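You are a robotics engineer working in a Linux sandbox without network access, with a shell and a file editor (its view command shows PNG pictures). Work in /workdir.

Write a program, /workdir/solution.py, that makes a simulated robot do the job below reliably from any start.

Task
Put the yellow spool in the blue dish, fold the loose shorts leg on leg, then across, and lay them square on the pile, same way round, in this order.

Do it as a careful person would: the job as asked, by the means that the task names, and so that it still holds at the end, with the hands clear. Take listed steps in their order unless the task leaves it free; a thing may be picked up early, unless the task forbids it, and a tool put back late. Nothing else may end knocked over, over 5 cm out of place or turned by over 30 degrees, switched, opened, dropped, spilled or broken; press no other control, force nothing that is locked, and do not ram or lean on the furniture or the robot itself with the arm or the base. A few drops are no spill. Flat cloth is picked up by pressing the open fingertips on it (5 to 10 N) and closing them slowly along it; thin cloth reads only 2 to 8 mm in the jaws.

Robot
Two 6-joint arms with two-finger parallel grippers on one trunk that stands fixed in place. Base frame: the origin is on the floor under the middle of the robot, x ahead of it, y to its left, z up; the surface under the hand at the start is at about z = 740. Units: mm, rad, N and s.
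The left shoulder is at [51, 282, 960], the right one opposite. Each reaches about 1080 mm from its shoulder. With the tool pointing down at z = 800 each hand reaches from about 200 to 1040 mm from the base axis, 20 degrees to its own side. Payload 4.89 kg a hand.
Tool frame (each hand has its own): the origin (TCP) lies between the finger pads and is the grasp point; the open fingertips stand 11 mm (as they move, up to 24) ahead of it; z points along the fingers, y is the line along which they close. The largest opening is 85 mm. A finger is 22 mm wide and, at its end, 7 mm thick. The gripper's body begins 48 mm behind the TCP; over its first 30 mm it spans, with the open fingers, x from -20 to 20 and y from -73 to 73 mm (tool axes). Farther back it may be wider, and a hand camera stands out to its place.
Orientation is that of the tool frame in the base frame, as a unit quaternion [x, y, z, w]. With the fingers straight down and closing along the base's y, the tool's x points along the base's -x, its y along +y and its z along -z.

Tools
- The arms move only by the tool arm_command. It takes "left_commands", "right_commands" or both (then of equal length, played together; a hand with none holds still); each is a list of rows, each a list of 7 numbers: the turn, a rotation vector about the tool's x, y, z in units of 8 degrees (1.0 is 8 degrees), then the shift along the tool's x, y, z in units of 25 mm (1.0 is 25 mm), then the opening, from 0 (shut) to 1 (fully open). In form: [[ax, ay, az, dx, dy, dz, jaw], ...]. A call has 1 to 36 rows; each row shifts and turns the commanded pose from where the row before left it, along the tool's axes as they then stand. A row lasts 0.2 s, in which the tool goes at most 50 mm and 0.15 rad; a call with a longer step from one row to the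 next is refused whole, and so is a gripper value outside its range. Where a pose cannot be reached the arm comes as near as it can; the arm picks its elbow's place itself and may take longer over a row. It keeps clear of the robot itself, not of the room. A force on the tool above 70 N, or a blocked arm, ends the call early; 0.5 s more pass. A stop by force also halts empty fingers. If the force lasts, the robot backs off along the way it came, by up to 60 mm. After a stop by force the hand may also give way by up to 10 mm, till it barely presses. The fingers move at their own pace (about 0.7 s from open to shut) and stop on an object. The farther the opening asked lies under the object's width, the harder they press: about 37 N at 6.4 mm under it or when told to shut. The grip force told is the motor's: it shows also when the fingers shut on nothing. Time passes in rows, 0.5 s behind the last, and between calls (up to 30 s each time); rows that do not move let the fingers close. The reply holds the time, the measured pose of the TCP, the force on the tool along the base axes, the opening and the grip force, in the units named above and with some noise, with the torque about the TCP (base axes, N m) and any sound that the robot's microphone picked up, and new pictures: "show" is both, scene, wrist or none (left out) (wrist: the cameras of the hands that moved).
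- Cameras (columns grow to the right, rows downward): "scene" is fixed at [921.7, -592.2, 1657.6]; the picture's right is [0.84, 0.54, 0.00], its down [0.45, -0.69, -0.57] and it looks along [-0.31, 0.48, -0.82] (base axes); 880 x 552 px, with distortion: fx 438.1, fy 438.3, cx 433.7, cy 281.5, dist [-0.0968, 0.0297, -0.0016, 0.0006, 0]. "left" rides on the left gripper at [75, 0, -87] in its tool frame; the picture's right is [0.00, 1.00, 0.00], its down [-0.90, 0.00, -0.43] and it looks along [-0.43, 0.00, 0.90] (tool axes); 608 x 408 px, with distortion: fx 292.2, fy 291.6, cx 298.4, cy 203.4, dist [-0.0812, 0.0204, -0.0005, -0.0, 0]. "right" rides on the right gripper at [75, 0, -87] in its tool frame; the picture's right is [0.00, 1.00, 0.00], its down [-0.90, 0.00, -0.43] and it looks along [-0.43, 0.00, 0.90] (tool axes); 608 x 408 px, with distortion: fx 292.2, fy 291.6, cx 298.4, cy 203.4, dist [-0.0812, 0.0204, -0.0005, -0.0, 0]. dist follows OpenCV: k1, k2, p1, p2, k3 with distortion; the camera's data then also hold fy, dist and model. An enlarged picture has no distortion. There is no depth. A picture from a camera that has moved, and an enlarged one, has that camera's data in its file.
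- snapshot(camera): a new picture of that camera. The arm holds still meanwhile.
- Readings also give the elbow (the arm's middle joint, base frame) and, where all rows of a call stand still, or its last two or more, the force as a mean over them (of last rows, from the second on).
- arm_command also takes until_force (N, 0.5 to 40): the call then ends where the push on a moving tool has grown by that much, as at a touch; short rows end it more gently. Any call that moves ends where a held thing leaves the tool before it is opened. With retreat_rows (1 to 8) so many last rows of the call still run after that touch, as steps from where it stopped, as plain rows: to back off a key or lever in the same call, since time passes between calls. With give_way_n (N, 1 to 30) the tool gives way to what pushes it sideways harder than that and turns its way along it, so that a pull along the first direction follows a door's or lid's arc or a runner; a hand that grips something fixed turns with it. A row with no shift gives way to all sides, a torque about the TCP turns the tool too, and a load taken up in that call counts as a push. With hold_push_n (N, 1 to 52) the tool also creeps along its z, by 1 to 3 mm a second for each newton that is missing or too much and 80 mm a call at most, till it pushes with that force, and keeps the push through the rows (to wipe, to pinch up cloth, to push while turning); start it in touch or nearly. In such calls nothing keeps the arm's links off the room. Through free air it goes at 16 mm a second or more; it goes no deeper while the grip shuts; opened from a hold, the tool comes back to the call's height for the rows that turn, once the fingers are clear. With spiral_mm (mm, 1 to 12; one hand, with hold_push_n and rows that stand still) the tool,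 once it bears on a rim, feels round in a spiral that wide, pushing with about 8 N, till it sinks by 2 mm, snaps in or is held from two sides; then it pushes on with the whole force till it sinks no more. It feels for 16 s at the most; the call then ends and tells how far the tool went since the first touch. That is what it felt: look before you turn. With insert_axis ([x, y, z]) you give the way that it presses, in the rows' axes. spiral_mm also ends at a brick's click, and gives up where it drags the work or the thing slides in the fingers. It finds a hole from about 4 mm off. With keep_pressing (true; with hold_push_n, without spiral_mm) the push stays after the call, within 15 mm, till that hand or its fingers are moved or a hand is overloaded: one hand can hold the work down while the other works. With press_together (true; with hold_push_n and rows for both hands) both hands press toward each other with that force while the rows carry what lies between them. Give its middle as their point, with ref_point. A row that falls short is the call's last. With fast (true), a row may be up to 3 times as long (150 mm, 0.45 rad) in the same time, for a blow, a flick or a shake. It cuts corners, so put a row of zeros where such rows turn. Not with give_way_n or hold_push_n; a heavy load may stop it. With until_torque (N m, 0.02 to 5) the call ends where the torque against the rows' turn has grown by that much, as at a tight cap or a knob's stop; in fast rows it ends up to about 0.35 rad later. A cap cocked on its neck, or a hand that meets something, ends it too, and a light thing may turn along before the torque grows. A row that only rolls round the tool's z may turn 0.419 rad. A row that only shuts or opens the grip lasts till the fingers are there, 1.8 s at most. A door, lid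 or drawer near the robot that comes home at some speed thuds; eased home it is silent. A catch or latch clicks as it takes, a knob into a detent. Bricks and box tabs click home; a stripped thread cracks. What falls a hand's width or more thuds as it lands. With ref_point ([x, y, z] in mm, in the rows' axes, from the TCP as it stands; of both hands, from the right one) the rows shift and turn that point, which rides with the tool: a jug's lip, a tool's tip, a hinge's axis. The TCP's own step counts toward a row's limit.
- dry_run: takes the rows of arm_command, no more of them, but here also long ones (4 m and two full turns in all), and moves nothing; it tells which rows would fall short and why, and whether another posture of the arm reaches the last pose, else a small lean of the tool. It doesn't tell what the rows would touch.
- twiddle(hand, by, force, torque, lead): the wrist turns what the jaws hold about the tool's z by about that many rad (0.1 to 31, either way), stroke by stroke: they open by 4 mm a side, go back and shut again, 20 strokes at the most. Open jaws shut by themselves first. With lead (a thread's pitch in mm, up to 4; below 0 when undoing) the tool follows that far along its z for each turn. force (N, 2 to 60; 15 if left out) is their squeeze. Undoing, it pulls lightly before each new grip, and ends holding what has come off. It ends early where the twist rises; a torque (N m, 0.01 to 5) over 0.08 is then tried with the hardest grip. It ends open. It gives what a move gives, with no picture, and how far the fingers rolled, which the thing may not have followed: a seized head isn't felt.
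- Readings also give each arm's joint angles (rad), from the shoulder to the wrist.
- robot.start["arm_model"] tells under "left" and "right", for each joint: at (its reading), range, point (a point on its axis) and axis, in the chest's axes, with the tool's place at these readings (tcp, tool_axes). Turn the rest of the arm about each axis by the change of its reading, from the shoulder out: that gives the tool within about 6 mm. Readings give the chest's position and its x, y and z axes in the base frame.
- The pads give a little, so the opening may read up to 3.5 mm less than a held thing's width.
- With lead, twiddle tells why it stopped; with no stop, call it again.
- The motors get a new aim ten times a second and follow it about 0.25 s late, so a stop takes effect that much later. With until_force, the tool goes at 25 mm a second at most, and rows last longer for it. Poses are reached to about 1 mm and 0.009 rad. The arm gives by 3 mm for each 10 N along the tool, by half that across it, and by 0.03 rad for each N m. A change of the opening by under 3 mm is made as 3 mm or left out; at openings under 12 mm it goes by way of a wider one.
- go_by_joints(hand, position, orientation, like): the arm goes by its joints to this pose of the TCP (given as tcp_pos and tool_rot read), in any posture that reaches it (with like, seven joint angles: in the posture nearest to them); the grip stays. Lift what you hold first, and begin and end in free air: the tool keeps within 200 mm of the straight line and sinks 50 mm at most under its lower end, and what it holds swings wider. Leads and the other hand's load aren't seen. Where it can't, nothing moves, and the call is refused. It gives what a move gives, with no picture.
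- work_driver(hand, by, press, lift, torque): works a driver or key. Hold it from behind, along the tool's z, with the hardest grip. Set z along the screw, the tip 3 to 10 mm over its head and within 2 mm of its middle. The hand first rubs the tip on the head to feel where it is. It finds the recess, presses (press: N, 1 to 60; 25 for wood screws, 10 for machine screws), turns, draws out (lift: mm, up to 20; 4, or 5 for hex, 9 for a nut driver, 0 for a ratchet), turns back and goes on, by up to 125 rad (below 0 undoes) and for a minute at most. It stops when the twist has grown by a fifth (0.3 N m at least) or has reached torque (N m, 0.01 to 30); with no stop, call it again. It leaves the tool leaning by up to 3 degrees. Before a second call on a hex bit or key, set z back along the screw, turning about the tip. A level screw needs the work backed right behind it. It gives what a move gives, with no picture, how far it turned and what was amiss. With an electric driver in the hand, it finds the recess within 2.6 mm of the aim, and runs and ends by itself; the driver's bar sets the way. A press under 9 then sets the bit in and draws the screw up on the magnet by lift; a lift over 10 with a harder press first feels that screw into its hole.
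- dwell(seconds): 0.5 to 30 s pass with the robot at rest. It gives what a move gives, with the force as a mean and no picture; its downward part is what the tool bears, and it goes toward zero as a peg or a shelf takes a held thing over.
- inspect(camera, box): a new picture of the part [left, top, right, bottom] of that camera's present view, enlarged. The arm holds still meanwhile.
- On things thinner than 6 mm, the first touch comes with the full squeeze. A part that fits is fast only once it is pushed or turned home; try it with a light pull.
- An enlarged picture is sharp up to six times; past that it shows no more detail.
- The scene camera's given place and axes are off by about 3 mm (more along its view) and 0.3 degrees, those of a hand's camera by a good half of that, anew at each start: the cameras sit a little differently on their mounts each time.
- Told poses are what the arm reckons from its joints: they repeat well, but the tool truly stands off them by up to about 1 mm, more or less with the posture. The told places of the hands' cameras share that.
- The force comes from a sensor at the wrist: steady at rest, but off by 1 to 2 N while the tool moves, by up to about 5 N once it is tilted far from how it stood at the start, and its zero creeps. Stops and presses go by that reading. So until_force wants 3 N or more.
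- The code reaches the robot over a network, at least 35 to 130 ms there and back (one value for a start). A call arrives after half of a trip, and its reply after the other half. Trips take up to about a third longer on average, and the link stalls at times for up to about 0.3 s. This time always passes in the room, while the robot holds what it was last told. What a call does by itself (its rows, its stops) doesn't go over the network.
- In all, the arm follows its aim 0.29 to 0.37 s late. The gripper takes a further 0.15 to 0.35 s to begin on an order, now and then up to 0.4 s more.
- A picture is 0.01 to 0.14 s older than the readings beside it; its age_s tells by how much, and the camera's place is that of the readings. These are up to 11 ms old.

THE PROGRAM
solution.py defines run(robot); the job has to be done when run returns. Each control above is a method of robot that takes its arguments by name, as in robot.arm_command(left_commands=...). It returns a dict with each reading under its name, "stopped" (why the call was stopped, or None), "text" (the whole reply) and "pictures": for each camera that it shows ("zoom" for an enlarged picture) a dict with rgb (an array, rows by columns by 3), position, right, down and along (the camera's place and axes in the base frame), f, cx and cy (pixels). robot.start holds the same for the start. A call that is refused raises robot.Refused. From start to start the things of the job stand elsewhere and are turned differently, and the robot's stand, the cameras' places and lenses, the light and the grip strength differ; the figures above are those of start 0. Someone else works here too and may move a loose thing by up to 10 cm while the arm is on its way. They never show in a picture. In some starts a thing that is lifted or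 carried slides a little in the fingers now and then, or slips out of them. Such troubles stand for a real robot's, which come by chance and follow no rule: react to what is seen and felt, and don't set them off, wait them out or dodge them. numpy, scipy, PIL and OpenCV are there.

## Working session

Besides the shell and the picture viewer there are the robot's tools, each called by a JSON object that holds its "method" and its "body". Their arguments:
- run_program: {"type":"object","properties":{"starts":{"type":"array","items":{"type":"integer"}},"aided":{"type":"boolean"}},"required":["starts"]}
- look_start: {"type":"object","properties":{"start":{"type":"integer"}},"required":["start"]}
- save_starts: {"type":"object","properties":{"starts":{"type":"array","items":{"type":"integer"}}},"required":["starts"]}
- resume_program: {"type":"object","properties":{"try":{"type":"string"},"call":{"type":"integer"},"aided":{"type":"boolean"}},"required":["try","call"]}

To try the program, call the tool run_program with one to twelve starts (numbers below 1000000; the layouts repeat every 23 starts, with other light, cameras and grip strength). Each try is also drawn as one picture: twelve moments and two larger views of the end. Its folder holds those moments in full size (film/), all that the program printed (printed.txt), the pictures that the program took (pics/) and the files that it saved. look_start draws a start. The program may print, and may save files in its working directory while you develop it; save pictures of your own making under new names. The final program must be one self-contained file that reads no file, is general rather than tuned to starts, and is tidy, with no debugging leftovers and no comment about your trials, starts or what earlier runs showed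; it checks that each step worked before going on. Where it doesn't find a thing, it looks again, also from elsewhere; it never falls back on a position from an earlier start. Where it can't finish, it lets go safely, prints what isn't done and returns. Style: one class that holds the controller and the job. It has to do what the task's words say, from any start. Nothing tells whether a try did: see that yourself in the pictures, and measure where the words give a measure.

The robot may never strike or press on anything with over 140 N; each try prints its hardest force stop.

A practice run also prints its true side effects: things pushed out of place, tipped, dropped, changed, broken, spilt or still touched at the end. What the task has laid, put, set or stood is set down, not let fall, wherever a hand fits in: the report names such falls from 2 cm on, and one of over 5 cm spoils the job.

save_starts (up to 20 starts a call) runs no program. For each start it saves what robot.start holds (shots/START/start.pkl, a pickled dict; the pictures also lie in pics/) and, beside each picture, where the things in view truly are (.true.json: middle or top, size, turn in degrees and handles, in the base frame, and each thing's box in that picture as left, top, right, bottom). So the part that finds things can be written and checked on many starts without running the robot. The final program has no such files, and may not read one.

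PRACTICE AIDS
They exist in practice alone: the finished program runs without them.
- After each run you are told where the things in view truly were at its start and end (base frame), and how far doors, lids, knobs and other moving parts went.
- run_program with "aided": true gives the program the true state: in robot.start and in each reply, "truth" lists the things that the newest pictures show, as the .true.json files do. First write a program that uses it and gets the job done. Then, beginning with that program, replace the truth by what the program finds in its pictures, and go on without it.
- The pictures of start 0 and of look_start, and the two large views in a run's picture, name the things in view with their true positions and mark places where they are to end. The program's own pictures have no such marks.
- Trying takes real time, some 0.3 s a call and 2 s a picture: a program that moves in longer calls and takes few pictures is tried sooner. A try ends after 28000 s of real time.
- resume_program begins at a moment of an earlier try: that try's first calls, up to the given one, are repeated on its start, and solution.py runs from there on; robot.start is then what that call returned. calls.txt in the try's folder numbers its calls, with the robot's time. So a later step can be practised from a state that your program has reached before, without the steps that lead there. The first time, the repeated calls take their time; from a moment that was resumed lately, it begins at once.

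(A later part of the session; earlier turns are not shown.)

```bash
cd /workdir && sed -n 420,860p job.py
```

```text
            cost = np.hypot(1.5 * np.linalg.norm(GRID - pic["position"][:2], axis=2), pic["position"][2] - TABLE_TOP)
            use = (cv2.remap(pic["clear"].astype(np.uint8), u, v, cv2.INTER_NEAREST) > 0) & (depth > 30) & (cost < best)
            tint[use], warmth[use] = (cv2.remap(pic[layer], u, v, cv2.INTER_LINEAR)[use] for layer in ("tint", "warmth"))
            best[use] = cost[use]
        return {"tint": tint, "warmth": warmth, "seen": np.isfinite(best)}

    def view_pose(self, h, target, height, back=0.0):
        """An open-handed pose whose camera has the target in the middle of what the fingers leave free."""
        target = np.asarray(target, float)
        for back in np.arange(back, 600, 20.0):
            eye = at(target - back * direction(self.outward(h, target)), TABLE_TOP + height)
            ray = unit(at(target, TABLE_TOP) - eye)
            side = unit(np.array([0.0, 1.0, 0.0]) - ray * ray[1])
            rot = np.column_stack([np.cross(side, ray), side, ray]) @ turn([0, 1, 0], 10)
            if self.posture(h, eye - rot @ CAMERA_AT, rot, 0.975) is not None:
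                return eye - rot @ CAMERA_AT, rot, 1.0
        return (*self.rest_pose(h), 1.0)

    def look_from(self, targets, height):
        self.travel({h: self.view_pose(h, target, height) for h, target in targets.items()})
        return [self.picture(h) for h in targets]

    def on_table(self, points, margin=0.0):
        return np.all((points > self.table[0] + margin) & (points < self.table[1] - margin), axis=-1)

    def cloth_in(self, view):
        tint = view["tint"]
        grey = view["seen"] & (view["warmth"] < 0.42) & (tint.mean(2) < 0.85) & self.on_table(GRID, 6)
        blue = morph((tint[..., 2] > 2.6 * tint[..., 0]) & (tint[..., 2] > 0.4), cv2.MORPH_OPEN, 4)
        grey &= ~morph(blue, cv2.MORPH_DILATE, 14)
        return morph(morph(grey, cv2.MORPH_OPEN, 2), cv2.MORPH_CLOSE, 3)

    def colour_blob(self, pic, colour):
        """The pixels of the largest yellow or blue thing on the table, or None."""
        red, green, blue = np.moveaxis(pic["tint"], 2, 0)
        hit = (blue < 0.55 * red) & (green > 0.7 * red) & (red > 0.35) if colour == "yellow" else (blue > 2.6 * red) & (blue > 0.35)
        hit = cv2.morphologyEx((hit & pic["clear"]).astype(np.uint8), cv2.MORPH_OPEN, np.ones((3, 3), np.uint8))
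        count, labels, stats, middles = cv2.connectedComponentsWithStats(hit)
        best, most = None, 250.0 if colour == "yellow" else 2000.0
        for i in range(1, count):
            p = back_project(pic, middles[i], TABLE_TOP + 18)[0]
            area = stats[i, cv2.CC_STAT_AREA] * ((p - pic["position"]) @ pic["along"] / pic["f"]) ** 2
            if area > most and self.on_table(p[:2]):
                best, most = labels == i, area
        return best

    def spot_spool(self, pic):
        """The spool's middle and the heading of its axis, or None."""
        thread = self.colour_blob(pic, "yellow")
        if thread is None:
            return None
        white = (pic["tint"][..., 2] > 1.17 * pic["tint"][..., 0]) & (pic["tint"][..., 0] > 0.7) & pic["clear"]
        body, whole = (back_project(pic, np.argwhere(part)[:, ::-1], TABLE_TOP + SPOOL_WIDTH / 2)[:, :2] for part in (thread, thread | white))
        whole = whole[np.linalg.norm(whole - body.mean(0), axis=1) < 40]
        return body.mean(0), heading(np.linalg.eigh(np.cov(whole.T))[1][:, 1])

    def spot_dish(self, pic):
        """The dish's middle and the heading of its long side, or None unless all of it shows."""
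        blue = self.colour_blob(pic, "blue")
        if blue is None or not pic["clear"][cv2.dilate(blue.astype(np.uint8), np.ones((5, 5), np.uint8)) > 0].all():
            return None
        middle, size, angle = cv2.minAreaRect(back_project(pic, np.argwhere(blue)[:, ::-1], TABLE_TOP + 16)[:, :2].astype(np.float32))
        return np.array(middle), angle + (90 if size[1] > size[0] else 0)

    def survey(self):
        """Finds the table, the loose shorts and the pile."""
        pics = []
        for x, height in ((520, 700), (700, 640), (420, 640)):
            pics += self.look_from({"left": (x, 330), "right": (x, -480)}, height)
            view = self.chart(pics)
            wood = blobs(morph(view["seen"] & (view["warmth"] > 0.6), cv2.MORPH_OPEN, 10), 0)[0]
            rows, columns = (np.where(sums > 0.3 * sums.max())[0] for sums in (wood.sum(1), wood.sum(0)))
            self.table = world([(rows[0], columns[0]), (rows[-1], columns[-1])])
            garments = blobs(self.cloth_in(view), 15000)[:2]
            edge_seen = all(sample(view["seen"], np.array([x, 0.0])) for x in (self.table[0, 0] - 12, self.table[1, 0] + 12))
            self.show("survey", view, self.cloth_in(view)); self.note(self.table.tolist(), edge_seen)  #DEV
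            if len(garments) == 2 and edge_seen:
                break
        if len(garments) < 2:
            raise RuntimeError("the shorts or the pile are not in sight")
        self.wall = self.table[1, 0] - 15
        loose, self.pile = sorted(garments, key=lambda m: m.sum() / np.prod(cv2.minAreaRect(np.float32(np.argwhere(m)))[1]) + area_of(m) / 1e5)
        self.shorts_at = GRID[loose].mean(0)
        return pics

    def search(self, spot, pics, name):
        """What spot finds in these pictures, or else from other places over the table."""
        near, far = self.table[:, 0]
        for x, y in [(None, None), (near + 250, 150), (far - 250, 150), (near + 250, 500), (far - 250, 500)]:
            if x is not None:
                pics = self.look_from({"left": (x, max(y, 250)), "right": (x, -y - 100)}, 550)
            found = [(dist(thing[0], pic["position"][:2]), thing) for pic in pics for thing in [spot(pic)] if thing]
            if found:
                return min(found, key=lambda f: f[0])[1]
        raise RuntimeError(f"the {name} is not in sight")

    # ---------------------------------------------------------------- the spool

    def grip_rotation(self, h, p, closing):
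        """The most upright rotation at p whose fingers close along this heading."""
        out = self.outward(h, p)
        pose = self.reach_for(h, p, out + wrap(closing - 90 - out, 180))
        if pose is None:
            raise RuntimeError("a place is out of reach")
        return pose[1]

    def close_look(self, h, spot, place, name, height=280):
        pics = self.look_from({h: place}, height)
        return self.search(spot, pics, name)

    def see_to_spool(self):
        """Puts the spool in the dish unless it is seen there."""
        pics = self.survey() if self.room is None else self.look_from({"right": self.dish[0]}, 320)
        spool = self.search(self.spot_spool, pics, "spool")
        self.dish = self.search(self.spot_dish, pics, "dish")
        for _ in range(7):
            h = min(HANDS, key=lambda h: max(dist(p, self.arms[h]["base"][:2]) for p in (spool[0], self.dish[0])))
            self.travel({OTHER[h]: self.rest_pose(OTHER[h])})
            self.dish = self.close_look(h, self.spot_dish, self.dish[0], "dish", 320)
            spool = self.close_look(h, self.spot_spool, spool[0], "spool")
            self.note("spool", spool, "dish", self.dish)  #DEV
            if self.in_dish(spool[0]):
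                self.mark_obstacles()
                return True
            try:
                self.carry_spool(h, spool)
                spool = self.dish
            except RuntimeError as error:
                self.note("spool error", error)  #DEV
                self.move({h: (None, None, 0.7)}, self.raised([h], 90))
        raise RuntimeError("the spool is not in the dish")

    def in_dish(self, p):
        return np.all(np.abs(local(p, *self.dish)) < (42, 34))

    def carry_spool(self, h, spool):
        grip_z, carry_z = TABLE_TOP + 26, TABLE_TOP + 68
        rot = self.grip_rotation(h, at(spool[0], grip_z), spool[1] + 90)
        self.travel({h: (at(spool[0], grip_z + 90), rot, 0.85)})
        seen = self.spot_spool(self.picture(h))
        if seen is None or dist(seen[0], spool[0]) > 12:
            raise RuntimeError("the spool has moved")
        self.move({h: (at(spool[0], grip_z),), "step": 25}, {h: ()}, {h: (None, None, 0.0)})
        self.move({h: (at(spool[0], carry_z),), "step": 20})
        self.expect_spool(h)
        for _ in range(3):
            rot = self.grip_rotation(h, at(self.dish[0], grip_z), self.dish[1])
            self.move({h: (at(self.dish[0], carry_z), rot), "step": 35})
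            if self.over_dish(h):
                break
            self.move({h: (at(self.dish[0], carry_z + 150),), "step": 30})
            self.dish = self.spot_dish(self.picture(h)) or self.dish
        self.expect_spool(h)
        self.move({h: (at(self.dish[0], grip_z + 5),), "step": 15}, {"rows": 2})
        self.move({h: (None, None, 0.58)}, {h: (at(self.dish[0], grip_z + 95),), "step": 25})

    def over_dish(self, h):
        """Whether the hand's camera shows blue where the dish is expected."""
        view = self.chart([self.picture(h)], 10)
        inside = filled(placed([(-45, -35), (45, -35), (45, 35), (-45, 35)], *self.dish))
        around = morph(inside, cv2.MORPH_DILATE, 60) & ~morph(inside, cv2.MORPH_DILATE, 30)
        blue = view["tint"][..., 2] > 2.0 * view["tint"][..., 0]
        wood = view["warmth"] > 0.5
        self.note("over dish", (inside & view["seen"]).sum(), (inside & view["seen"] & blue).sum(), (around & view["seen"] & blue).sum())  #DEV
        return (inside & view["seen"] & blue).sum() > 300 > (around & view["seen"] & blue).sum()

    def expect_spool(self, h):
        if not SPOOL_WIDTH - 12 < self.gap(h) < SPOOL_WIDTH + 22:
            raise RuntimeError("the spool is not in the hand")

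    # ---------------------------------------------------------------- seeing the shorts

    def mark_obstacles(self):
        self.room = distance_to(self.pile | filled(placed([(-58, -48), (58, -48), (58, 48), (-58, 48)], *self.dish)))

    def loose_cloth(self, view):
        parts = blobs(self.cloth_in(view) & (self.room > 22), 3000)
        return ndimage.binary_fill_holes(parts[0]) if parts else None

    def look_at_shorts(self, height=660, apart=190):
        """The top view and the shorts' silhouette in it, from as many places as it takes to see all round them."""
        pics, middle, cloth = [], self.shorts_at, None
        for shift in (0, 1, 2):
            x = np.clip(middle[0], self.table[0, 0] + 250, self.table[1, 0] - 250)
            ahead = (40, -170, 170)[shift]
            pics += self.look_from({"left": (x + ahead, max(middle[1] + apart, 130)), "right": (x - ahead, min(middle[1] - apart, 0))}, height)
            view = self.chart(pics)
            cloth = self.loose_cloth(view)
            if cloth is not None and view["seen"][morph(cloth, cv2.MORPH_DILATE, 10) & self.on_table(GRID)].all():
                break
        if cloth is None:
            return view, None
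        self.shorts_at = GRID[cloth].mean(0)
        self.keep("look", pics); self.show("look", view, cloth)  #DEV
        return view, cloth

    @staticmethod
    def stripes(view, cloth):
        """The stripes' heading, doubled, as complex numbers of size up to one."""
        light = np.log(view["tint"].mean(2) + 0.02)
        dx, dy = np.gradient(blur(light, 1.5) - blur(light, 5))
        inner = morph(cloth, cv2.MORPH_ERODE, 9)
        cosine, sine, energy = (blur(part * inner, 9) for part in (dy * dy - dx * dx, -2 * dx * dy, dx * dx + dy * dy))
        return (cosine + 1j * sine) / (energy + 1e-7)

    def edges(self, view, cloth):
        """Stretches of the rim between two corners that look like an outer seam or the waist, best first."""
        rim = outline(cloth)
        along = tangents(rim)
        inward = along @ [[0, 1], [-1, 0]]
        grain = sample(self.stripes(view, cloth), rim + 22 * inward) / (along @ [1, 1j]) ** 2
        found = []
        for (first, bend, _), (last, other_bend, _) in itertools.permutations(corners_of(rim), 2):
            stretch = np.arange(first, last + (len(rim) if last < first else 0) + 1) % len(rim)
            chord, match = dist(rim[first], rim[last]), grain[stretch[5:-5]].mean() if len(stretch) > 50 else 0
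            detour = 4.0 * (len(stretch) - 1) / chord - 1
            for kind, length, agreement in (("seam", SEAM, match.real), ("waist", WAIST, -match.real)):
                score = agreement - 2 * detour - (abs(chord - length) / 90) ** 2 + min(bend, other_bend, 80) / 200
                if score > 0.55 and agreement > 0.4:
                    found.append({"kind": kind, "score": score, "ends": rim[[first, last]], "hem_first": match.imag < 0})
        return sorted(found, key=lambda edge: -edge["score"])

    @staticmethod
    def fit(shape, cloth):
        """Where this outline lies best on the silhouette: origin, angle, and how far the two rims are apart at most."""
        rim, model = resampled(outline(cloth), 1.0), resampled(shape, 6.0)
        tree, centre, best = cKDTree(rim), GRID[filled(placed(shape, (400, 0), 0))].mean(0) - (400, 0), None
        for angle in range(0, 360, 30):
            origin = GRID[cloth].mean(0) - placed(centre, (0, 0), angle)
            for _ in range(40):
                gaps, nearest = tree.query(placed(model, origin, angle))
                weight = 1 / (1 + (gaps / 12) ** 2)
                here, there = (np.average(p, axis=0, weights=weight) for p in (model, rim[nearest]))
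                angle = math.degrees(np.angle(np.sum(weight * ((rim[nearest] - there) @ [1, 1j]) * ((model - here) @ [1, -1j]))))
                origin = there - placed(here, (0, 0), angle)
            if best is None or weight.mean() > best[0]:
                best = weight.mean(), origin, angle, max(gaps.max(), cKDTree(placed(model, origin, angle)).query(rim)[0].max())
        return best[1:]

    # ---------------------------------------------------------------- handling cloth

    @staticmethod
    def pose_on_cloth(xy, yaw, lean, toward, rest):
        """The pose whose fingertips stand just over cloth that lies at this height above the table."""
        rot = tool(yaw, lean, toward)
        return at(xy, TABLE_TOP + rest + 6 + 11 * abs(math.sin(math.radians(lean)))) - 20 * rot[:, 2], rot

    def grips(self, h, xy, closing, strict=None, rest=0.0):
        """Poses that put level fingertips on the cloth at xy, as (cost, pose, balls), cheapest first.
        They close along the given heading, or along any other at a cost of strict for each 30 degrees."""
        found, xy = [], np.clip(xy, self.table[0] + 26, self.table[1] - 26)
        for twist, lean in itertools.product(range(0, 360, 30 if strict else 180), (0, 13, -13, 26, -26, 38, -38, -48)):
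            yaw = closing - 90 + twist
            p, rot = self.pose_on_cloth(xy, yaw, lean, yaw, rest)
            balls = [self.posture(h, p + rise * UP, rot, 0.982) for rise in (0, 70)]
            if balls[0] is not None and balls[1] is not None:
                cost = (strict or 0) * abs(wrap(twist, 180)) / 30 + abs(lean) / 16 + abs(wrap(yaw - self.outward(h, xy))) / 100
                found.append((cost, (p, rot), balls))
        return sorted(found, key=lambda grip: grip[0])

    def grip_pairs(self, spots, closing, strict=None):
        """Pairs of grips, one for each hand, that keep the arms apart, as (cost, poses), cheapest first."""
        return self.pairs(*(self.grips(h, spots[h], closing, strict)[:30] for h in HANDS))

    def pairs(self, *choices):
        for left, right in sorted(itertools.product(*choices), key=lambda pair: pair[0][0] + pair[1][0]):
            if all(self.apart(*balls, ARM_ROOM + 4) for balls in zip(left[2], right[2])):
                yield left[0] + right[0], {"left": left[1], "right": right[1]}

    def gather(self, poses, opening, lift):
        """Presses the open fingertips on the cloth, shuts them and lifts a little. Two hands give each other slack."""
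        opening = dict(zip(poses, np.broadcast_to(opening, len(poses))))
        self.travel({h: (p + 70 * UP, rot, opening[h] / FULL_GAP) for h, (p, rot) in poses.items()})
        self.move({"step": 25, **{h: (p,) for h, (p, _) in poses.items()}})
        slack = {h: 0.0 for h in poses}
        if len(poses) == 2:
            line = unit(self.pos("left") - self.pos("right"))
            slack = {h: -SIDE[h] * line * 0.35 * opening[h] * abs(line @ poses[h][1][:, 1]) for h in poses}
        try:
            self.move({"rows": 2}, {"rows": 6, **{h: (self.pos(h) + slack[h] + 0.2 * poses[h][1][:, 0], None, 0.0) for h in poses}}, hold_push_n=7.0)
        except RuntimeError as error:
            print("The pinch was cut short:", error)
        self.move({"step": 15, **self.raised(poses, lift)})

    def pinch(self, poses, opening=46.0, lift=30.0):
        self.gather(poses, opening, lift)
        self.expect_cloth(poses)

    def holds(self, h):
        return self.jaw[h] == 0 and self.gap(h) > 1.0

    def expect_cloth(self, hands):
        if not all(self.holds(h) for h in hands):
            raise RuntimeError("the shorts are not in the hand")

    @staticmethod
    def withdrawal(poses):
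        """The legs that draw hands back along their fingers and up."""
        return [{"step": step, **{h: (poses[h][0] - 35 * poses[h][1][:, 2] + rise * UP,) for h in HANDS if h in poses}} for step, rise in ((20, 0), (STEP, 45))]

    def release(self, hands, opening=40.0):
        self.move({h: (None, None, opening / FULL_GAP) for h in hands}, *self.withdrawal({h: self.aim[h] for h in hands}))

    def clutter(self, points, room=45.0):
        """How badly cloth at these points would hang off the table or crowd the dish and the pile."""
        off = np.maximum(np.maximum(self.table[0] + 20 - points, points - self.table[1] + 25), 0).max(-1)
        crowd = np.maximum(room - sample(self.room, points), 0)
        return (off ** 2 + 4 * crowd ** 2).mean(-1) / 10

    def spots(self, step=30):
        (near, _), (far, left) = self.table
        return np.array(list(itertools.product(np.arange(near, far - 50, step), np.arange(-450, left + 250, step))))

    def reach(self, h, points):
        return np.linalg.norm(points - self.arms[h]["base"][:2], axis=-1)

    def trail(self, h, top, low, run, tail):
        """Lets the shorts hang from one hand and drags their lowest corner out on the table, toward the other hand.
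        The hand sinks from top to low over the run, which leaves the corner about tail behind it."""
        other, plans = OTHER[h], []
        band = np.array(list(itertools.product(np.linspace(-tail - 90, -0.3 * low, 7), (-130, 0, 130))))
        for angle in SIDE[h] * np.arange(45, 136, 15):
            way, ends = direction(angle), self.spots()
            cost = self.clutter(ends[:, None] + placed(band, (0, 0), angle)) + abs(abs(angle) - 90) / 15
            cost += (np.maximum(self.reach(other, ends - tail * way) - 720, 0) / 80) ** 2
            cost += (np.maximum(self.reach(h, ends - run * way) - 780, 0) / 80) ** 2
            cost += (np.maximum(420 - (ends - np.array([[0], [run]])[:, None] * way)[..., 0].min(0), 0) / 50) ** 2
            plans += [(cost[i], ends[i], way) for i in np.argsort(cost)[:12]]
        for _, end, way in sorted(plans, key=lambda plan: plan[0]):
            lift = self.pos(h)[:2] + 0.3 * (end - run * way - self.pos(h)[:2])
            legs = [{h: self.reach_for(h, at(lift, TABLE_TOP + 300)), other: self.rest_pose(other), "step": BRISK},
                    {h: self.reach_for(h, at(end - run * way, TABLE_TOP + top)), "step": BRISK}, {"rows": 2},
                    {h: self.reach_for(h, at(end - run / 2 * way, TABLE_TOP + (top + low) / 2)), "step": 42},
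                    {h: self.reach_for(h, at(end, TABLE_TOP + low)), other: self.view_pose(other, end - (tail + 20) * way, 480, 60), "step": 42}]
            if self.feasible(legs):
                self.note("trail", h, end, heading(way), _)  #DEV
                self.move(*legs)
                self.expect_cloth([h])
                return way
        raise RuntimeError("no room to hang the shorts")

    def take_tail(self, h, way):
        """Pinches the corner that trails farthest behind the other hand."""
        pics = [self.picture(h)]
        view = self.chart(pics, 8)
        cloth = self.loose_cloth(view)
        self.keep("tail", pics)  #DEV
        if cloth is None:
            raise RuntimeError("no corner of the shorts is in sight")
        rim = outline(cloth)
        tips = [(rim[i] @ way - 0.5 * min(bend, 100), rim[i], inward) for i, bend, inward in corners_of(rim, 25)
                if sample(view["seen"], rim[i] - 15 * inward)]
        self.show("tail", view, cloth, [min(tips, key=lambda tip: tip[0])[1]] if tips else [])  #DEV
        self.pinch_corner(h, [tip[1:] for tip in sorted(tips, key=lambda tip: tip[0])[:2]])

    def pinch_corner(self, h, corners):
        """Pinches the first of these corners, each a tip and the direction into the cloth, that the hand can get at."""
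        for tip, inward in corners:
            for _, (p, rot), _ in self.grips(h, tip + 22 * inward, heading(inward) + 90, 0.6)[:12]:
                if self.feasible([{h: (p,)}], {**self.aim, h: (p + 70 * UP, rot)}):
                    return self.pinch({h: (p, rot)})
        raise RuntimeError("no corner of the shorts is within reach")

    def lay_plans(self, span, run, footprint, bias, angles=range(-30, 31, 5)):
        """Places for laying what hangs from both hands, best first, as (the hands' last middle, the garment's heading).
        The hands come over the run, which is below zero toward the robot; the footprint is given from their middle."""
        plans, ends = [], self.spots(25)
        for angle in angles:
            ahead = direction(angle)
            cost = self.clutter(ends[:, None] + placed(footprint, (0, 0), angle)) + bias(ends, angle)
            for h in HANDS:
                last = ends + SIDE[h] * span / 2 * left_of(ahead)
                first = last - run * ahead
                cost += (np.maximum(self.reach(h, last) - 900, 0) / 60) ** 2 + 100 * (self.reach(h, last) > 1030)
                cost += (np.maximum(self.reach(h, first) - 950, 0) / 30) ** 2 + (np.maximum(first[:, 0] - self.wall + 70, 0) / 30) ** 2
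                cost += 100 * ((last[:, 0] > self.wall - 70) | (self.reach(h, last) < 335)) + (np.maximum(290 - first[:, 0], 0) / 30) ** 2
                cost += (np.maximum(self.table[0, 0] + 75 - last[:, 0], 0) / 20) ** 2
            plans += [(cost[i], ends[i], angle) for i in np.argsort(cost)[:6]]
        return [plan[1:] for plan in sorted(plans, key=lambda plan: plan[0])]

    def lay_legs(self, poses, end, angle, span, run, drop, lean=0.0):
        """The legs that lift the cloth from these grips till it hangs, and those that lay it down to end here,
        with the fingertips leaning back over it."""
        (left, _), (right, _) = poses["left"], poses["right"]
        line, held, ahead = heading(left - right), dist(left, right), direction(angle)
        swing, middle = wrap(angle + 90 - line), (left + right)[:2] / 2
        start, sway = end - run * ahead, abs(ahead[1]) * span / 2
        start = start + (np.clip(start[0], 295 + sway, min(self.wall - 60, 1020) - sway) - start[0]) * ahead

        def pair(place, height, width, share=1.0, lean=0.0):
            leg = {}
            for h in HANDS:
                p, yaw = at(place + SIDE[h] * width / 2 * direction(line + share * swing), TABLE_TOP + height), yaw_of(poses[h][1]) + share * swing
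                leg[h] = (p, tool(yaw, lean, heading(start - end))) if lean else self.reach_for(h, p, yaw)
            return leg

        low = max(left[2], right[2]) - TABLE_TOP
        lift = [{"step": BRISK, **pair(middle + share * (start - middle), low + rise * (drop + 30 - low), min(held, span), share)}
                for share, rise in ((0.3, 0.25), (0.65, 0.65), (1.0, 1.0))]
        down = [{"step": 38, **pair(start + share * (end - start), height, span, 1.0, lean * share)}
                for share, height in ((0.5, 0.47 * drop + 20), (0.93, 50 + lean / 5), (1.0, 28 + lean / 5))]
        return lift + [{"rows": 2}], down

    def stretch(self, most):
        """Draws the hands apart till the cloth between them is taut."""
        line = self.pos("left") - self.pos("right")
        gain = (most - np.linalg.norm(line)) / 2
        if gain > 4:
            wide = {h: self.reach_for(h, self.pos(h) + SIDE[h] * gain * unit(line), yaw_of(self.aim[h][1])) for h in HANDS}
            self.move({"step": 10, **wide}, until_force=4)
        self.expect_cloth(HANDS)
        return dist(self.pos("left"), self.pos("right"))

    # ---------------------------------------------------------------- spreading the shorts

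    def shake_out(self, cloth):
        """Works from any grip to two far corners, by taking the lowest one in turn, and lays the shorts by those.
        Each new shake begins at another place."""
        self.travel({"right": self.rest_pose("right")})
        self.shakes, self.lays = self.shakes + 1, 0
        if area_of(cloth) < 60000 and self.shakes % 2:
            depth = distance_to(~cloth)
            p = at(GRID[depth > 0.8 * depth.max()].mean(0), TABLE_TOP + 75)
            self.travel({"left": self.reach_for("left", p + 100 * UP, 0, 1.0)})
            self.move({"left": (p,), "step": 25}, {"left": (None, None, 0.0)})
            self.move({"step": 30, **self.raised(["left"], 60)})
            self.expect_cloth(["left"])
        else:
            rim = outline(cloth)
            tips = [(rim[i], inward) for i, _, inward in sorted(corners_of(rim, 25), key=lambda c: dist(rim[c[0]], self.shorts_at))]
            skip = (self.shakes - 2) % max(len(tips), 1)
            self.pinch_corner("left", tips[skip:] + tips[:skip])
        self.take_tail("right", self.trail("left", *((570, 190, 660, 400) if self.shakes == 1 else (640, 250, 620, 400))))
        self.move({"left": (None, None, 0.7), **self.raised(["right"], 40)}, self.raised(HANDS, 60))
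        self.take_tail("left", self.trail("right", 680, 340, 560, 440))
        self.lay_by_far_corners()

    def lay(self, end, angle, span, run, drop, taut):
        """Lifts what both hands hold, draws it taut, to the given width at most, and lays it down."""
        self.move(*self.lay_legs(self.aim, end, angle, span, run, drop)[0])
        span = min(self.stretch(taut) - 8, taut - 90 if run < 0 else taut)
```

```bash
cd /workdir && sed -n 860,1300p job.py; cat dev.py solution.py
```

```text
        span = min(self.stretch(taut) - 8, taut - 90 if run < 0 else taut)
        self.note("lay", end, angle, "span", span)  #DEV
        self.move(*self.lay_legs(self.aim, end, angle, span, run, drop)[1])
        self.shorts_at = end - 0.4 * run * direction(angle)
        return span

    def far_corner_lay(self, poses):
        """Where to lay the shorts by two far corners, toward the robot, from these grips; None if the arms can't."""
        footprint = np.array(list(itertools.product(np.linspace(-10, 450, 6), np.linspace(-290, 290, 7))))
        for end, angle in self.lay_plans(580, -560, footprint, lambda ends, angle: ((ends[:, 1] - 80) / 80) ** 2 + (angle / 12) ** 2)[:15]:
            if self.feasible(sum(self.lay_legs(poses, end, angle, 580, -560, 480), []), poses):
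                return end, angle
        return None

    def lay_by_far_corners(self):
        plan = self.far_corner_lay(self.aim)
        if plan is None:
            raise RuntimeError("no room to lay the shorts")
        self.lay(*plan, 580, -560, 480, 680)
        self.release(HANDS)

    def lay_by_hems(self, cloth, hems):
        """Lifts the shorts by the corners nearest to these two places and lays them out, which shows the waist."""
        rim, options = outline(cloth), []
        tips = [min(corners_of(rim), key=lambda corner: dist(rim[corner[0]], hem)) for hem in hems]
        for pair in (tips, tips[::-1]):
            choices = [self.grips(h, rim[i] + 22 * inward, heading(inward) + 90, 0.5)[:20] for h, (i, _, inward) in zip(HANDS, pair)]
            swing = abs(wrap(heading(rim[pair[0][0]] - rim[pair[1][0]]) - 90))
            options += [(cost + swing / 30, poses) for cost, poses in itertools.islice(self.pairs(*choices), 6)]
        for _, poses in sorted(options, key=lambda option: option[0]):
            if self.far_corner_lay(poses):
                self.pinch(poses)
                self.lay_by_far_corners()
                return True
        return False

    def lay_by_waist(self, cloth, ends):
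        """Lifts the shorts by the waist's corners, if they lie on the robot's side of it, and lays them out for folding."""
        along = unit(ends[1] - ends[0])
        if along[1] < 0.3:
            return False
        inside, spots = distance_to(~cloth), {}
        for h, end in zip(HANDS, ends[::-1]):
            wish = end - SIDE[h] * 20 * along + 14 * left_of(along)
            near = GRID[(inside >= 13) & (np.abs(GRID - wish).max(2) < 70)]
            spots[h] = near[np.linalg.norm(near - wish, axis=1).argmin()]
        footprint = placed(covering(SPREAD), (15, 0), 180)
        plans = self.lay_plans(290, 540, footprint, lambda ends, angle: ((ends[:, 1] - 100) / 150) ** 2 + (angle / 15) ** 2
                               + (np.maximum(ends[:, 0] - 800, 0) / 70) ** 2)
        for end, angle in plans[:4]:
            for _, poses in itertools.islice(self.grip_pairs(spots, heading(along), 1.0), 5):
                if self.feasible(sum(self.lay_legs(poses, end, angle, 280, 540, 470), []), poses):
                    self.pinch(poses)
                    self.lay(end, angle, 275, 540, 470, 345)
                    line = unit(self.pos("left") - self.pos("right"))
                    self.move({"rows": 3, **{h: (self.pos(h) + SIDE[h] * 18 * line, None, 46 / FULL_GAP) for h in HANDS}}, {"rows": 3})
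                    self.move({"step": 25, **self.raised(HANDS, 75)})
                    return True
        return False

    def put_down(self):
        """Lays down whatever cloth is still held, in the free part of the table, and opens the hands."""
        self.aim = {h: self.measured(h) for h in HANDS}
        holders = [h for h in HANDS if self.holds(h)]
        if holders and all(self.pos(h)[2] < TABLE_TOP + 120 for h in holders):
            self.release(holders)
            holders = []
        for h in HANDS:
            if h not in holders[:1]:
                self.move({h: (None, None, 0.6)}, {h: self.reach_for(h, at(self.pos(h), max(self.pos(h)[2], TABLE_TOP + 160)), yaw_of(self.aim[h][1])) or ()})
        self.travel({h: self.rest_pose(h) for h in HANDS if h not in holders[:1]})
        for h in holders[:1]:
            self.carry_to_free_place(h)

    def carry_to_free_place(self, h):
        spots = self.spots()
        ring = np.array([230 * direction(angle) for angle in range(0, 360, 30)])
        cost = self.clutter(spots[:, None] + ring) + (np.linalg.norm(spots - (self.table[0, 0] + 280, 120), axis=1) / 100) ** 2
        self.shorts_at = spots[cost.argmin()]
        above = self.pos(h)[:2] + 0.15 * (self.shorts_at - self.pos(h)[:2])
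        self.move(*({h: self.reach_for(h, at(place, TABLE_TOP + height))} for place, height in ((above, 600), (self.shorts_at, 600), (self.shorts_at, 50))))
        self.release([h])

    def spread_once(self, view, cloth):
        """One move toward flat shorts."""
        edges = self.edges(view, cloth)
        origin, angle, misfit = self.fit(SPREAD, cloth)
        waists = [edge["ends"] for edge in edges if edge["kind"] == "waist"]
        hems = [edge["ends"][0 if edge["hem_first"] else 1] for edge in edges if edge["kind"] == "seam"]
        self.note("edges", [(e["kind"], round(e["score"], 2), np.round(e["ends"]).tolist()) for e in edges])  #DEV
        fresh, self.stage, self.lays = self.stage != LAID_BY_WAIST, LOOSE, self.lays + 1
        if waists and fresh and self.lays < 7 and self.lay_by_waist(cloth, waists[0]):
            self.stage = LAID_BY_WAIST
            return
        if misfit < 90:
            hems = placed(OUTER_SEAM[-1] * [(1, 1), (1, -1)], origin, angle)
        elif hems:
            rim = outline(cloth)
            hems = [hems[0], rim[np.linalg.norm(rim - hems[0], axis=1).argmax()]]
        if len(hems) < 2 or self.lays > 5 or not self.lay_by_hems(cloth, hems):
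            self.shake_out(cloth)

    # ---------------------------------------------------------------- folding

    @staticmethod
    def width_at(cloth, origin, angle, s, band=2.0):
        """The outermost places of the cloth on a band across the garment at this distance from its origin."""
        along, across = local(GRID[cloth], origin, angle).T
        across = across[np.abs(along - s) < band]
        if not len(across):
            raise RuntimeError("the shorts have moved")
        return placed([(s, across.min()), (s, across.max())], origin, angle)

    def fold(self, spots, closing, openings, drop, footprint, bias, angles):
        """Lifts the shorts at two spots on a fold's line, so that both sides hang, and lays them down doubled.
        Returns False, with nothing touched, where the arms can't."""
        span, run = dist(*spots.values()), -drop - 40
        grips = [poses for _, poses in itertools.islice(self.grip_pairs(spots, closing), 4)]
        for lean, (end, angle), poses in itertools.product((32, 20, 10, 0), self.lay_plans(span, run, footprint, bias, angles)[:30], grips):
            lift, down = self.lay_legs(poses, end, angle, span, run, drop, lean)
            if self.feasible(lift + down + self.withdrawal(down[-1]), poses):
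                self.note("fold", end, angle, lean, {h: (np.round(p), round(yaw_of(r)), round(math.degrees(math.acos(min(1, -r[2, 2]))))) for h, (p, r) in poses.items()})  #DEV
                self.pinch(poses, openings)
                lift, down = self.lay_legs(self.aim, end, angle, span, run, drop, lean)
                self.move(*lift)
                self.snap("hung", "scene")  #DEV
                self.expect_cloth(HANDS)
                self.move(*down)
                self.release(HANDS, max(map(self.gap, HANDS)) + 18)
                self.shorts_at = placed(footprint.mean(0), end, angle)
                return True
        return False

    @staticmethod
    def bridge(cloth, origin, angle, widest):
        """The place nearest to the hems where the gap between the legs is no wider than this, the gap's width there,
        and how much of the legs lies beyond."""
        lines = placed(np.dstack(np.meshgrid(np.arange(230, 520, 4.0), np.arange(-110, 110, 1.0), indexing="ij")), origin, angle)
        bare = ~sample(cloth, lines)
        rows = np.argmax(np.r_[bare[:, :30].all(1) | bare[:, -30:].all(1), True])
        middle, found = 110, None
        for i in range(max(rows - 7, 1)):
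            if found and bare[i].sum() > widest:
                break
            middle = int(np.where(bare[i])[0].mean()) if bare[i].any() else middle
            found = lines[i, middle], bare[i].sum(), 4.0 * (rows - i)
        return found

    def fold_leg_on_leg(self, cloth, origin, angle):
        """Draws the legs together till one hand can take both near the hems, and folds from there to the waist's middle."""
        for _ in range(3):
            self.note("bridge", self.bridge(cloth, origin, angle, 44), self.bridge(cloth, origin, angle, 58))  #DEV
            grips = self.grips("right", self.bridge(cloth, origin, angle, 58)[0], angle + 90)
            if self.bridge(cloth, origin, angle, 44)[2] < 50 or not grips:
                break
            self.gather({"right": grips[0][1]}, FULL_GAP, 15)
            self.release(["right"])
            cloth = self.look_at_shorts(560)[1]
            if cloth is None:
                raise RuntimeError("the shorts are not in sight")
        waist = self.width_at(cloth, origin, angle, 0, 25).mean(0) + 25 * direction(angle)
        hems, slit, _ = self.bridge(cloth, origin, angle, 44)
        footprint = (covering(HALVED) * (-1, 1) + (dist(waist, hems) / 2 + 25, -15))[:, ::-1]
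        return self.fold({"left": waist, "right": hems}, angle + 90, (46, min(FULL_GAP, slit + 56)), 265, footprint,
                         lambda ends, angle: (np.linalg.norm(ends - (580, 140), axis=1) / 120) ** 2 + ((angle + 72) / 15) ** 2, range(-90, -44, 5))

    def fold_across(self, cloth, origin, angle):
        across, ends = left_of(direction(angle)), self.width_at(cloth, origin, angle, CROSS_FOLD)
        return self.fold({"left": ends[0] + 28 * across, "right": ends[1] - 48 * across}, angle, 55, 290, covering(FOLDED) + (0, 125),
                         lambda ends, angle: (np.linalg.norm(ends - (520, 0), axis=1) / 120) ** 2 + (angle / 15) ** 2, range(-30, 31, 5))

    # ---------------------------------------------------------------- the pile

    def look_at_pile(self, height):
        """The top view at this height, and the silhouette of the pile with all that lies on it."""
        self.travel({"left": self.rest_pose("left"), "right": self.view_pose("right", GRID[self.pile].mean(0), 500)})
        pics = [self.picture("right")]
        view = self.chart(pics, height)
        parts = [part for part in blobs(self.cloth_in(view), 15000) if (part & self.pile).any()]
        self.keep("pile", pics)  #DEV
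        if not parts:
            raise RuntimeError("the pile is not in sight")
        return view, ndimage.binary_fill_holes(max(parts, key=lambda part: (part & self.pile).sum()))

    def measure_pile(self):
        view, pile = self.look_at_pile(PILE_HEIGHT)
        found = self.lies_like(FOLDED, pile, 25)
        if found:
            self.pile, self.target = pile, found
            self.mark_obstacles()
        elif self.target is None:
            raise RuntimeError("the pile's edges are not clear")

    def pile_leg(self, tips, yaws, tilts):
        """The cost and poses that put the fingertips at these places, or None. They keep as near as the arms allow to
        the wished tilts: leaning to the pile's right, swung about the vertical, and tipped back over the cloth."""
        right, choices = self.target[1] - 90, []
        changes = sorted(itertools.product(range(-40, 57, 8), (0, -14, 14, -28, 28, -42)), key=lambda change: math.hypot(*change))
        for h in HANDS:
            (lean, swing, back), found = tilts[h], []
            for more, tipped in changes:
                rot = turn(at(direction(right), 0), back + tipped) @ turn(UP, swing) @ tool(right + yaws[h], lean + more, right)
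                balls = self.posture(h, tips[h] - 20 * rot[:, 2], rot, 0.991)
                if balls is not None:
                    found.append(((more ** 2 + tipped ** 2) / 256, (tips[h] - 20 * rot[:, 2], rot), [balls]))
                if len(found) == 45:
                    break
            choices.append(found)
        return next(self.pairs(*choices), None)

    def pile_legs(self, ends, yaws, leans, backs, slant):
        """The cost and legs that lay the hanging bundle on the pile, far edge first, with the fingertips ending at these
        places. With a slant the far left corner lands first and the right hand last, which spares the left arm's reach."""
        way, cost, legs = direction(self.target[1] + slant), (slant / 22) ** 2, []
        first = placed((FOLDED_LENGTH, 0), *self.target) @ way
        for line, clearance in [(first, 45)] + [(line, 0) for line in np.linspace(first, min(end @ way for end in ends.values()), 7)]:
            tips, tilts = {}, {}
            for h, most in zip(HANDS, (28, 15)):
                hang = max(line - ends[h] @ way, 0.0)
                free = min(1.0, hang / 120)
                tips[h] = at(ends[h] + hang * way, TABLE_TOP + PILE_HEIGHT + 17 * (1 - free) + hang + clearance)
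                tilts[h] = leans[h] + min(slant, most) * free, slant * free, backs[h] * (1 - free)
            found = self.pile_leg(tips, yaws, tilts)
            if found is None:
                return math.inf, []
            cost, legs = cost + found[0] / 8, legs + [{"step": 30, **found[1]}]
        return cost, legs

    def pile_plan(self, spots, angle, ends):
        """The grips at these spots of a bundle that lies at this angle, the legs that carry it and those that lay it; or None."""
        best, ahead, right = (math.inf, None), at(direction(self.target[1]), 0), at(direction(self.target[1] - 90), 0)
        for yaws in ({"left": 0, "right": 0}, {"left": 0, "right": 180}):
            tips = {h: at(ends[h], TABLE_TOP + PILE_HEIGHT + 17) for h in HANDS}
            landing = self.pile_leg(tips, yaws, {"left": (20, 0, 20), "right": (-12, 0, 20)})
            if landing is None:
                continue
            leans = {h: np.clip(math.degrees(math.asin(rot[:, 2] @ right)), -26, 32) for h, (_, rot) in landing[1].items()}
            backs = {h: min(heading((-rot[2, 2], rot[:, 2] @ ahead)), 20) for h, (_, rot) in landing[1].items()}
            grips = {h: self.pose_on_cloth(spots[h], angle - 90 + yaws[h], leans[h], angle - 90, 8) for h in HANDS}
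            lift = [{"step": 40, **{h: (p + at(run * direction(angle), rise), rot) for h, (p, rot) in grips.items()}} for run, rise in ((60, 115), (130, 315))]
            for slant in range(0, 58, 3):
                if (slant / 22) ** 2 > best[0]:
                    break
                cost, legs = self.pile_legs(ends, yaws, leans, backs, slant)
                if cost < best[0] and self.feasible(lift + legs, grips):
                    best = cost, (grips, lift + legs[:1] + [{"rows": 3}], legs[1:])
                    self.chosen = round(cost, 1), slant, yaws["right"], [(round(leans[h]), round(backs[h])) for h in HANDS], [[round(math.degrees(math.acos(-leg[h][1][2, 2]))) for leg in legs] for h in HANDS]  #DEV
            if best[1]:
                break
        return best[1]

    def lay_on_pile(self, cloth, origin, angle):
        """Takes the bundle by both ends of its cross fold, lets it hang and lays it on the pile.
        Where the left hand can't quite reach its place, the right one draws the fold the rest of the way."""
        self.measure_pile()
        spots = {}
        for h, across in zip(HANDS, (-20, -232)):
            line = placed([(u, across) for u in np.arange(-60, 100, 1.0)], origin, angle)
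            spots[h] = line[sample(cloth, line)][0] + 26 * direction(angle)
        ends = {h: placed(local(spots[h], origin, angle) + (2, 0), *self.target) for h in HANDS}
        leftward = direction(self.target[1] + 90)
        for short in range(0, 36, 5):
            plan = self.pile_plan(spots, angle, {h: end + short * leftward for h, end in ends.items()})
            if plan:
                break
        else:
            return False
        grips, carry, down = plan
        self.note("pile plan", short, self.chosen, self.target, ends)  #DEV
        self.pinch(grips, 75)
        self.move(*carry)
        self.snap("carried", "scene")  #DEV
        self.expect_cloth(HANDS)
        self.stage = ON_PILE
        self.move(*down)
        p, rot = self.aim["left"]
        ways = [[{"left": (None, None, (self.gap("left") + 25) / FULL_GAP)}, {"step": 20, "left": (p - 40 * rot[:, 2] + at(ahead / 4 * direction(angle), 5),)},
                 {"left": (p - 40 * rot[:, 2] + at(150 * leftward + ahead * direction(angle), 70),)}, {"left": self.rest_pose("left")}] for ahead in (0, 40, 80)]
        self.move(*next((legs for legs in ways if self.feasible(legs)), ways[1]))
        self.move({"step": 8, "right": (self.pos("right") - at(short * leftward, 0),)})
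        self.release(["right"], self.gap("right") + 25)
        return True

    def pull_on_pile(self, spot, shift):
        """Pinches the shorts at this spot and draws it along; both are given from the pile's corner."""
        grips = self.grips("right", placed(spot, *self.target), self.target[1], rest=PILE_HEIGHT + 14)
        if grips:
            self.pinch({"right": grips[0][1]}, 42, 12)
            self.move({"step": 8, "right": (self.pos("right") + at(placed(shift, (0, 0), self.target[1]), 0),)}, {"right": (None, None, 30 / FULL_GAP)})
            self.move({"step": 25, **self.raised(["right"], 70)})

    def square_on_pile(self):
        """Straightens the shorts where they lag to the left. Returns whether they then cover the pile and stand out nowhere."""
        for spot in ((150, -245), (222, -145), (150, -245), None):
            view, whole = self.look_at_pile(PILE_HEIGHT + 10)
            along, across = local(GRID[whole], *self.target).T
            lag = across[along > 160].max()
            grain = (self.stripes(view, whole) / (direction(self.target[1]) @ [1, 1j]) ** 2).real
            covered, overhang = (grain[morph(self.pile, cv2.MORPH_ERODE, 30)] > 0.3).mean(), distance_to(self.pile)[whole].max()
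            self.note("on pile", covered, overhang, "lag", lag, "near-left", across[along < 80].max(), "near", -along[across > -80].min(), -along[across < -180].min(), "far", along.max() - 264, "right", -301 - across.min()); self.show("end", view, whole, lines=[placed(FOLDED, *self.target)])  #DEV
            if spot is None or not 14 < lag < 70:
                break
            self.pull_on_pile(np.add(spot, (0, lag * spot[0] / 240)), (0, -(lag - 2) * spot[0] / 200))
        return covered > 0.8 and overhang < 25

    def take_off_pile(self):
        """Pinches the shorts where they lie on the pile and lays them on the table again."""
        view, whole = self.look_at_pile(PILE_HEIGHT + 10)
        striped = blur(np.abs(self.stripes(view, whole)), 20) * morph(whole, cv2.MORPH_ERODE, 50)
        spot = GRID[np.unravel_index(striped.argmax(), striped.shape)]
        grips = self.grips("right", spot, self.target[1], 0.3, PILE_HEIGHT * sample(self.pile, spot) + 12)
        if not grips:
            raise RuntimeError("the shorts on the pile are out of reach")
        self.stage = LOOSE
        self.pinch({"right": grips[0][1]}, 70)
        self.carry_to_free_place("right")

    # ---------------------------------------------------------------- the job

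    def lies_like(self, shape, cloth, slack, least=0.0):
        """The origin and angle of this outline if the silhouette keeps within the slack of it and is large enough, else None."""
        origin, angle, misfit = self.fit(shape, cloth)
        self.note("fit", len(shape), origin, angle, "misfit", misfit, "area", area_of(cloth)); self.fitted = placed(shape, origin, angle)  #DEV
        return (origin, angle) if misfit < slack and area_of(cloth) > least else None

    def smooth(self, view, cloth, angle):
        """Whether no flap lies on top with its stripes across this heading."""
        grain = (self.stripes(view, cloth) / (direction(angle) @ [1, 1j]) ** 2).real
        self.note("flaps", area_of(morph(cloth, cv2.MORPH_ERODE, 12) & (grain < -0.1)))  #DEV
        return area_of(morph(cloth, cv2.MORPH_ERODE, 12) & (grain < -0.1)) < 2000

    def advance(self):
        """Looks at the shorts and does the next step with them. Returns whether they lie finished on the pile."""
        if self.stage == ON_PILE:
            if self.square_on_pile():
                return True
            if self.no_redo: return True  #DEV
            self.take_off_pile()
            return False
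        view, cloth = self.look_at_shorts({FOLDED_ONCE: 520, FOLDED_TWICE: 480}.get(self.stage, 660))
        if cloth is None:
            self.take_off_pile()
            return False
        if self.stage == FOLDED_TWICE:
            place = self.lies_like(FOLDED, cloth, 28)
            if place and self.lay_on_pile(cloth, *place):
                return False
        if self.stage >= FOLDED_ONCE:
            place = self.lies_like(HALVED, cloth, 35)
            if place and self.smooth(view, cloth, place[1]) and self.fold_across(cloth, *place):
                self.stage = FOLDED_TWICE
                return False
        place = self.lies_like(SPREAD, cloth, 80, 160000)
        if place and dist(*self.width_at(cloth, *place, 0, 25)) > WAIST - 45 and self.fold_leg_on_leg(cloth, *place):
            self.stage = FOLDED_ONCE
        else:
            self.spread_once(view, cloth)
        return False

    def persist(self, step, times):
        """Repeats a step, setting down what is held whenever it fails, till it reports success."""
        trouble = "no try came out right"
        for _ in range(times):
            try:
                if step():
                    return
            except RuntimeError as error:
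                trouble = error
                self.note("ERROR", error)  #DEV
                self.let_go()
        raise RuntimeError(trouble)

    def let_go(self):
        for _ in range(3):
            try:
                return self.put_down()
            except RuntimeError as error:
                print("Trouble in letting go:", error)

    def work(self):
        steps = [("putting the spool in the dish", self.see_to_spool, 3),
                 ("folding the shorts and laying them on the pile", self.advance, 40),
                 ("making sure that the spool is still in the dish", self.see_to_spool, 2)]
        for i, (_, step, times) in enumerate(steps):
            try:
                self.persist(step, times)
            except RuntimeError as error:
                print(f"Not done ({error}):", "; ".join(name for name, _, _ in steps[i:]))
                break
        else:
            print("The spool is in the dish, and the shorts lie folded on the pile.")
        self.let_go()


def run(robot):
    Job(robot).work()
import time, pickle, os, json
from job import *
import job
np.set_printoptions(precision=1, suppress=True, linewidth=250)
class DevMixin:
    def model(self):
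        return self.robot.start.get("arm_model") or pickle.load(open("/workdir/shots/0/start.pkl","rb"))["arm_model"]
    t0 = time.time(); count = 0; cap = 2700; calls = 0; truth = None
    def note(self, *a):
        with open("log.txt", "a") as f: print(f"[{time.time()-self.t0:5.0f} {self.state['clock']:6.1f}]", *a, file=f)
    def log_move(self, commands, options, miss):
        if time.time() - self.t0 > self.cap: raise TimeoutError
        r = self.state; hs = [k[:-9] for k in commands]
        self.note(" cmd", len(next(iter(commands.values()))), options or "", " ".join(f"{h[0].upper()}{np.round(self.measured(h)[0]).astype(int).tolist()} g{self.gap(h)} F{r[h+'_wrist_force']}" for h in hs), f"miss {miss:.0f}", r["stopped"] or "",
                  " | ".join(l for l in r["text"].split("\n") if l.split(":")[0] not in r and not l.startswith("pic") and l.strip())[:300])
    def true_cloth(self):
        for t in self.truth or []:
            if t["name"].startswith("loose"): return t
    def show(self, name, view, mask=None, marks=(), lines=()):
        im = np.clip(view["tint"]*np.float32([200,185,160])*1.15, 0, 255).astype(np.uint8); im[~view["seen"]] = (40,0,40)
        im = np.ascontiguousarray(im[..., ::-1])
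        if mask is not None:
            cs,_ = cv2.findContours(mask.astype(np.uint8), cv2.RETR_LIST, cv2.CHAIN_APPROX_NONE); cv2.drawContours(im, cs, -1, (0,160,0), 1)
        for m in marks:
            c = cell(m); cv2.drawMarker(im, (int(c[1]), int(c[0])), (0,255,255), cv2.MARKER_CROSS, 12, 1)
        for l in lines:
            cv2.polylines(im, [np.int32(np.round(cell(l)[:, ::-1]))], True, (0,0,255), 1)
        t = self.true_cloth()
        if t and "own_corners" in t:
            for p, col in zip(t["own_corners"]+[t["neck"]], [(0,0,255),(0,128,255),(255,255,0),(255,0,0),(255,0,255)]):
                c = cell(p); cv2.circle(im, (int(c[1]), int(c[0])), 4, col, -1)
            self.note("truth", name, t["own_corners"], t["neck"], t["lies_open"], t["top_z"])
        self.count += 1
        if self.table is not None:
            a, b = np.maximum(cell(self.table[0]-40).astype(int),0), cell(self.table[1]+40).astype(int); im = im[a[0]:b[0], a[1]:b[1]]
        cv2.imwrite(f"m_{self.count:02d}_{name}.png", im[::-1, ::-1])
    def keep(self, name, pics):
        self.count += 1
        pickle.dump({"thing": [{k: v for k, v in p.items() if k not in ("tint", "warmth")} for p in pics], "truth": self.truth, "mem": {k: getattr(self, k, None) for k in MEM},
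                     "state": {k:v for k,v in self.state.items() if k!="pictures"}}, open(f"k_{self.count:02d}_{name}.pkl","wb"))
        self.note("kept", self.count, name)
    def peek(self, name):
        for cam in ("scene",) + tuple(h for h in HANDS if self.jaw[h] == 0):
            r = self.robot.snapshot(camera=cam); self.count += 1
            cv2.imwrite(f"p_{self.count:02d}_{name}_{cam}.jpg", r["pictures"][cam]["rgb"][..., ::-1])
    def snap(self, name, cam="left"):
        r = self.robot.snapshot(camera=cam); self.count += 1
        cv2.imwrite(f"p_{self.count:02d}_{name}_{cam}.jpg", r["pictures"][cam]["rgb"][..., ::-1])
    def eye(self, h, eye, target):
        eye = np.array(eye, float); ray = unit(np.array(target, float) - eye); side = unit(np.cross(ray, UP)) * -1
        rot = np.column_stack([np.cross(side, ray), side, ray]) @ turn([0, 1, 0], 10)
        if rot[2, 0] < 0: rot = np.column_stack([np.cross(-side, ray), -side, ray]) @ turn([0, 1, 0], 10)
        return eye - rot @ CAMERA_AT, rot, 1.0
    def recall(self, f):
        k = pickle.load(open(f, "rb"))
        for n, v in k.get("mem", {"table": k.get("table")}).items(): setattr(self, n, v)
        if self.table is not None: self.wall = self.table[1, 0] - 15
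        if self.pile is not None and self.dish is not None: self.mark_obstacles()
        return k
MEM = ("table", "dish", "pile", "shorts_at", "target")
class Dev(DevMixin, Job):
    no_redo = True
import sys, traceback
sys.path.insert(0, "/workdir")
from dev import *
def run(robot):
    job = Dev(robot)
    try:
        job.work()
    except Exception as error:
        job.note("CRASH", traceback.format_exc())
        print("crash", repr(error))
```

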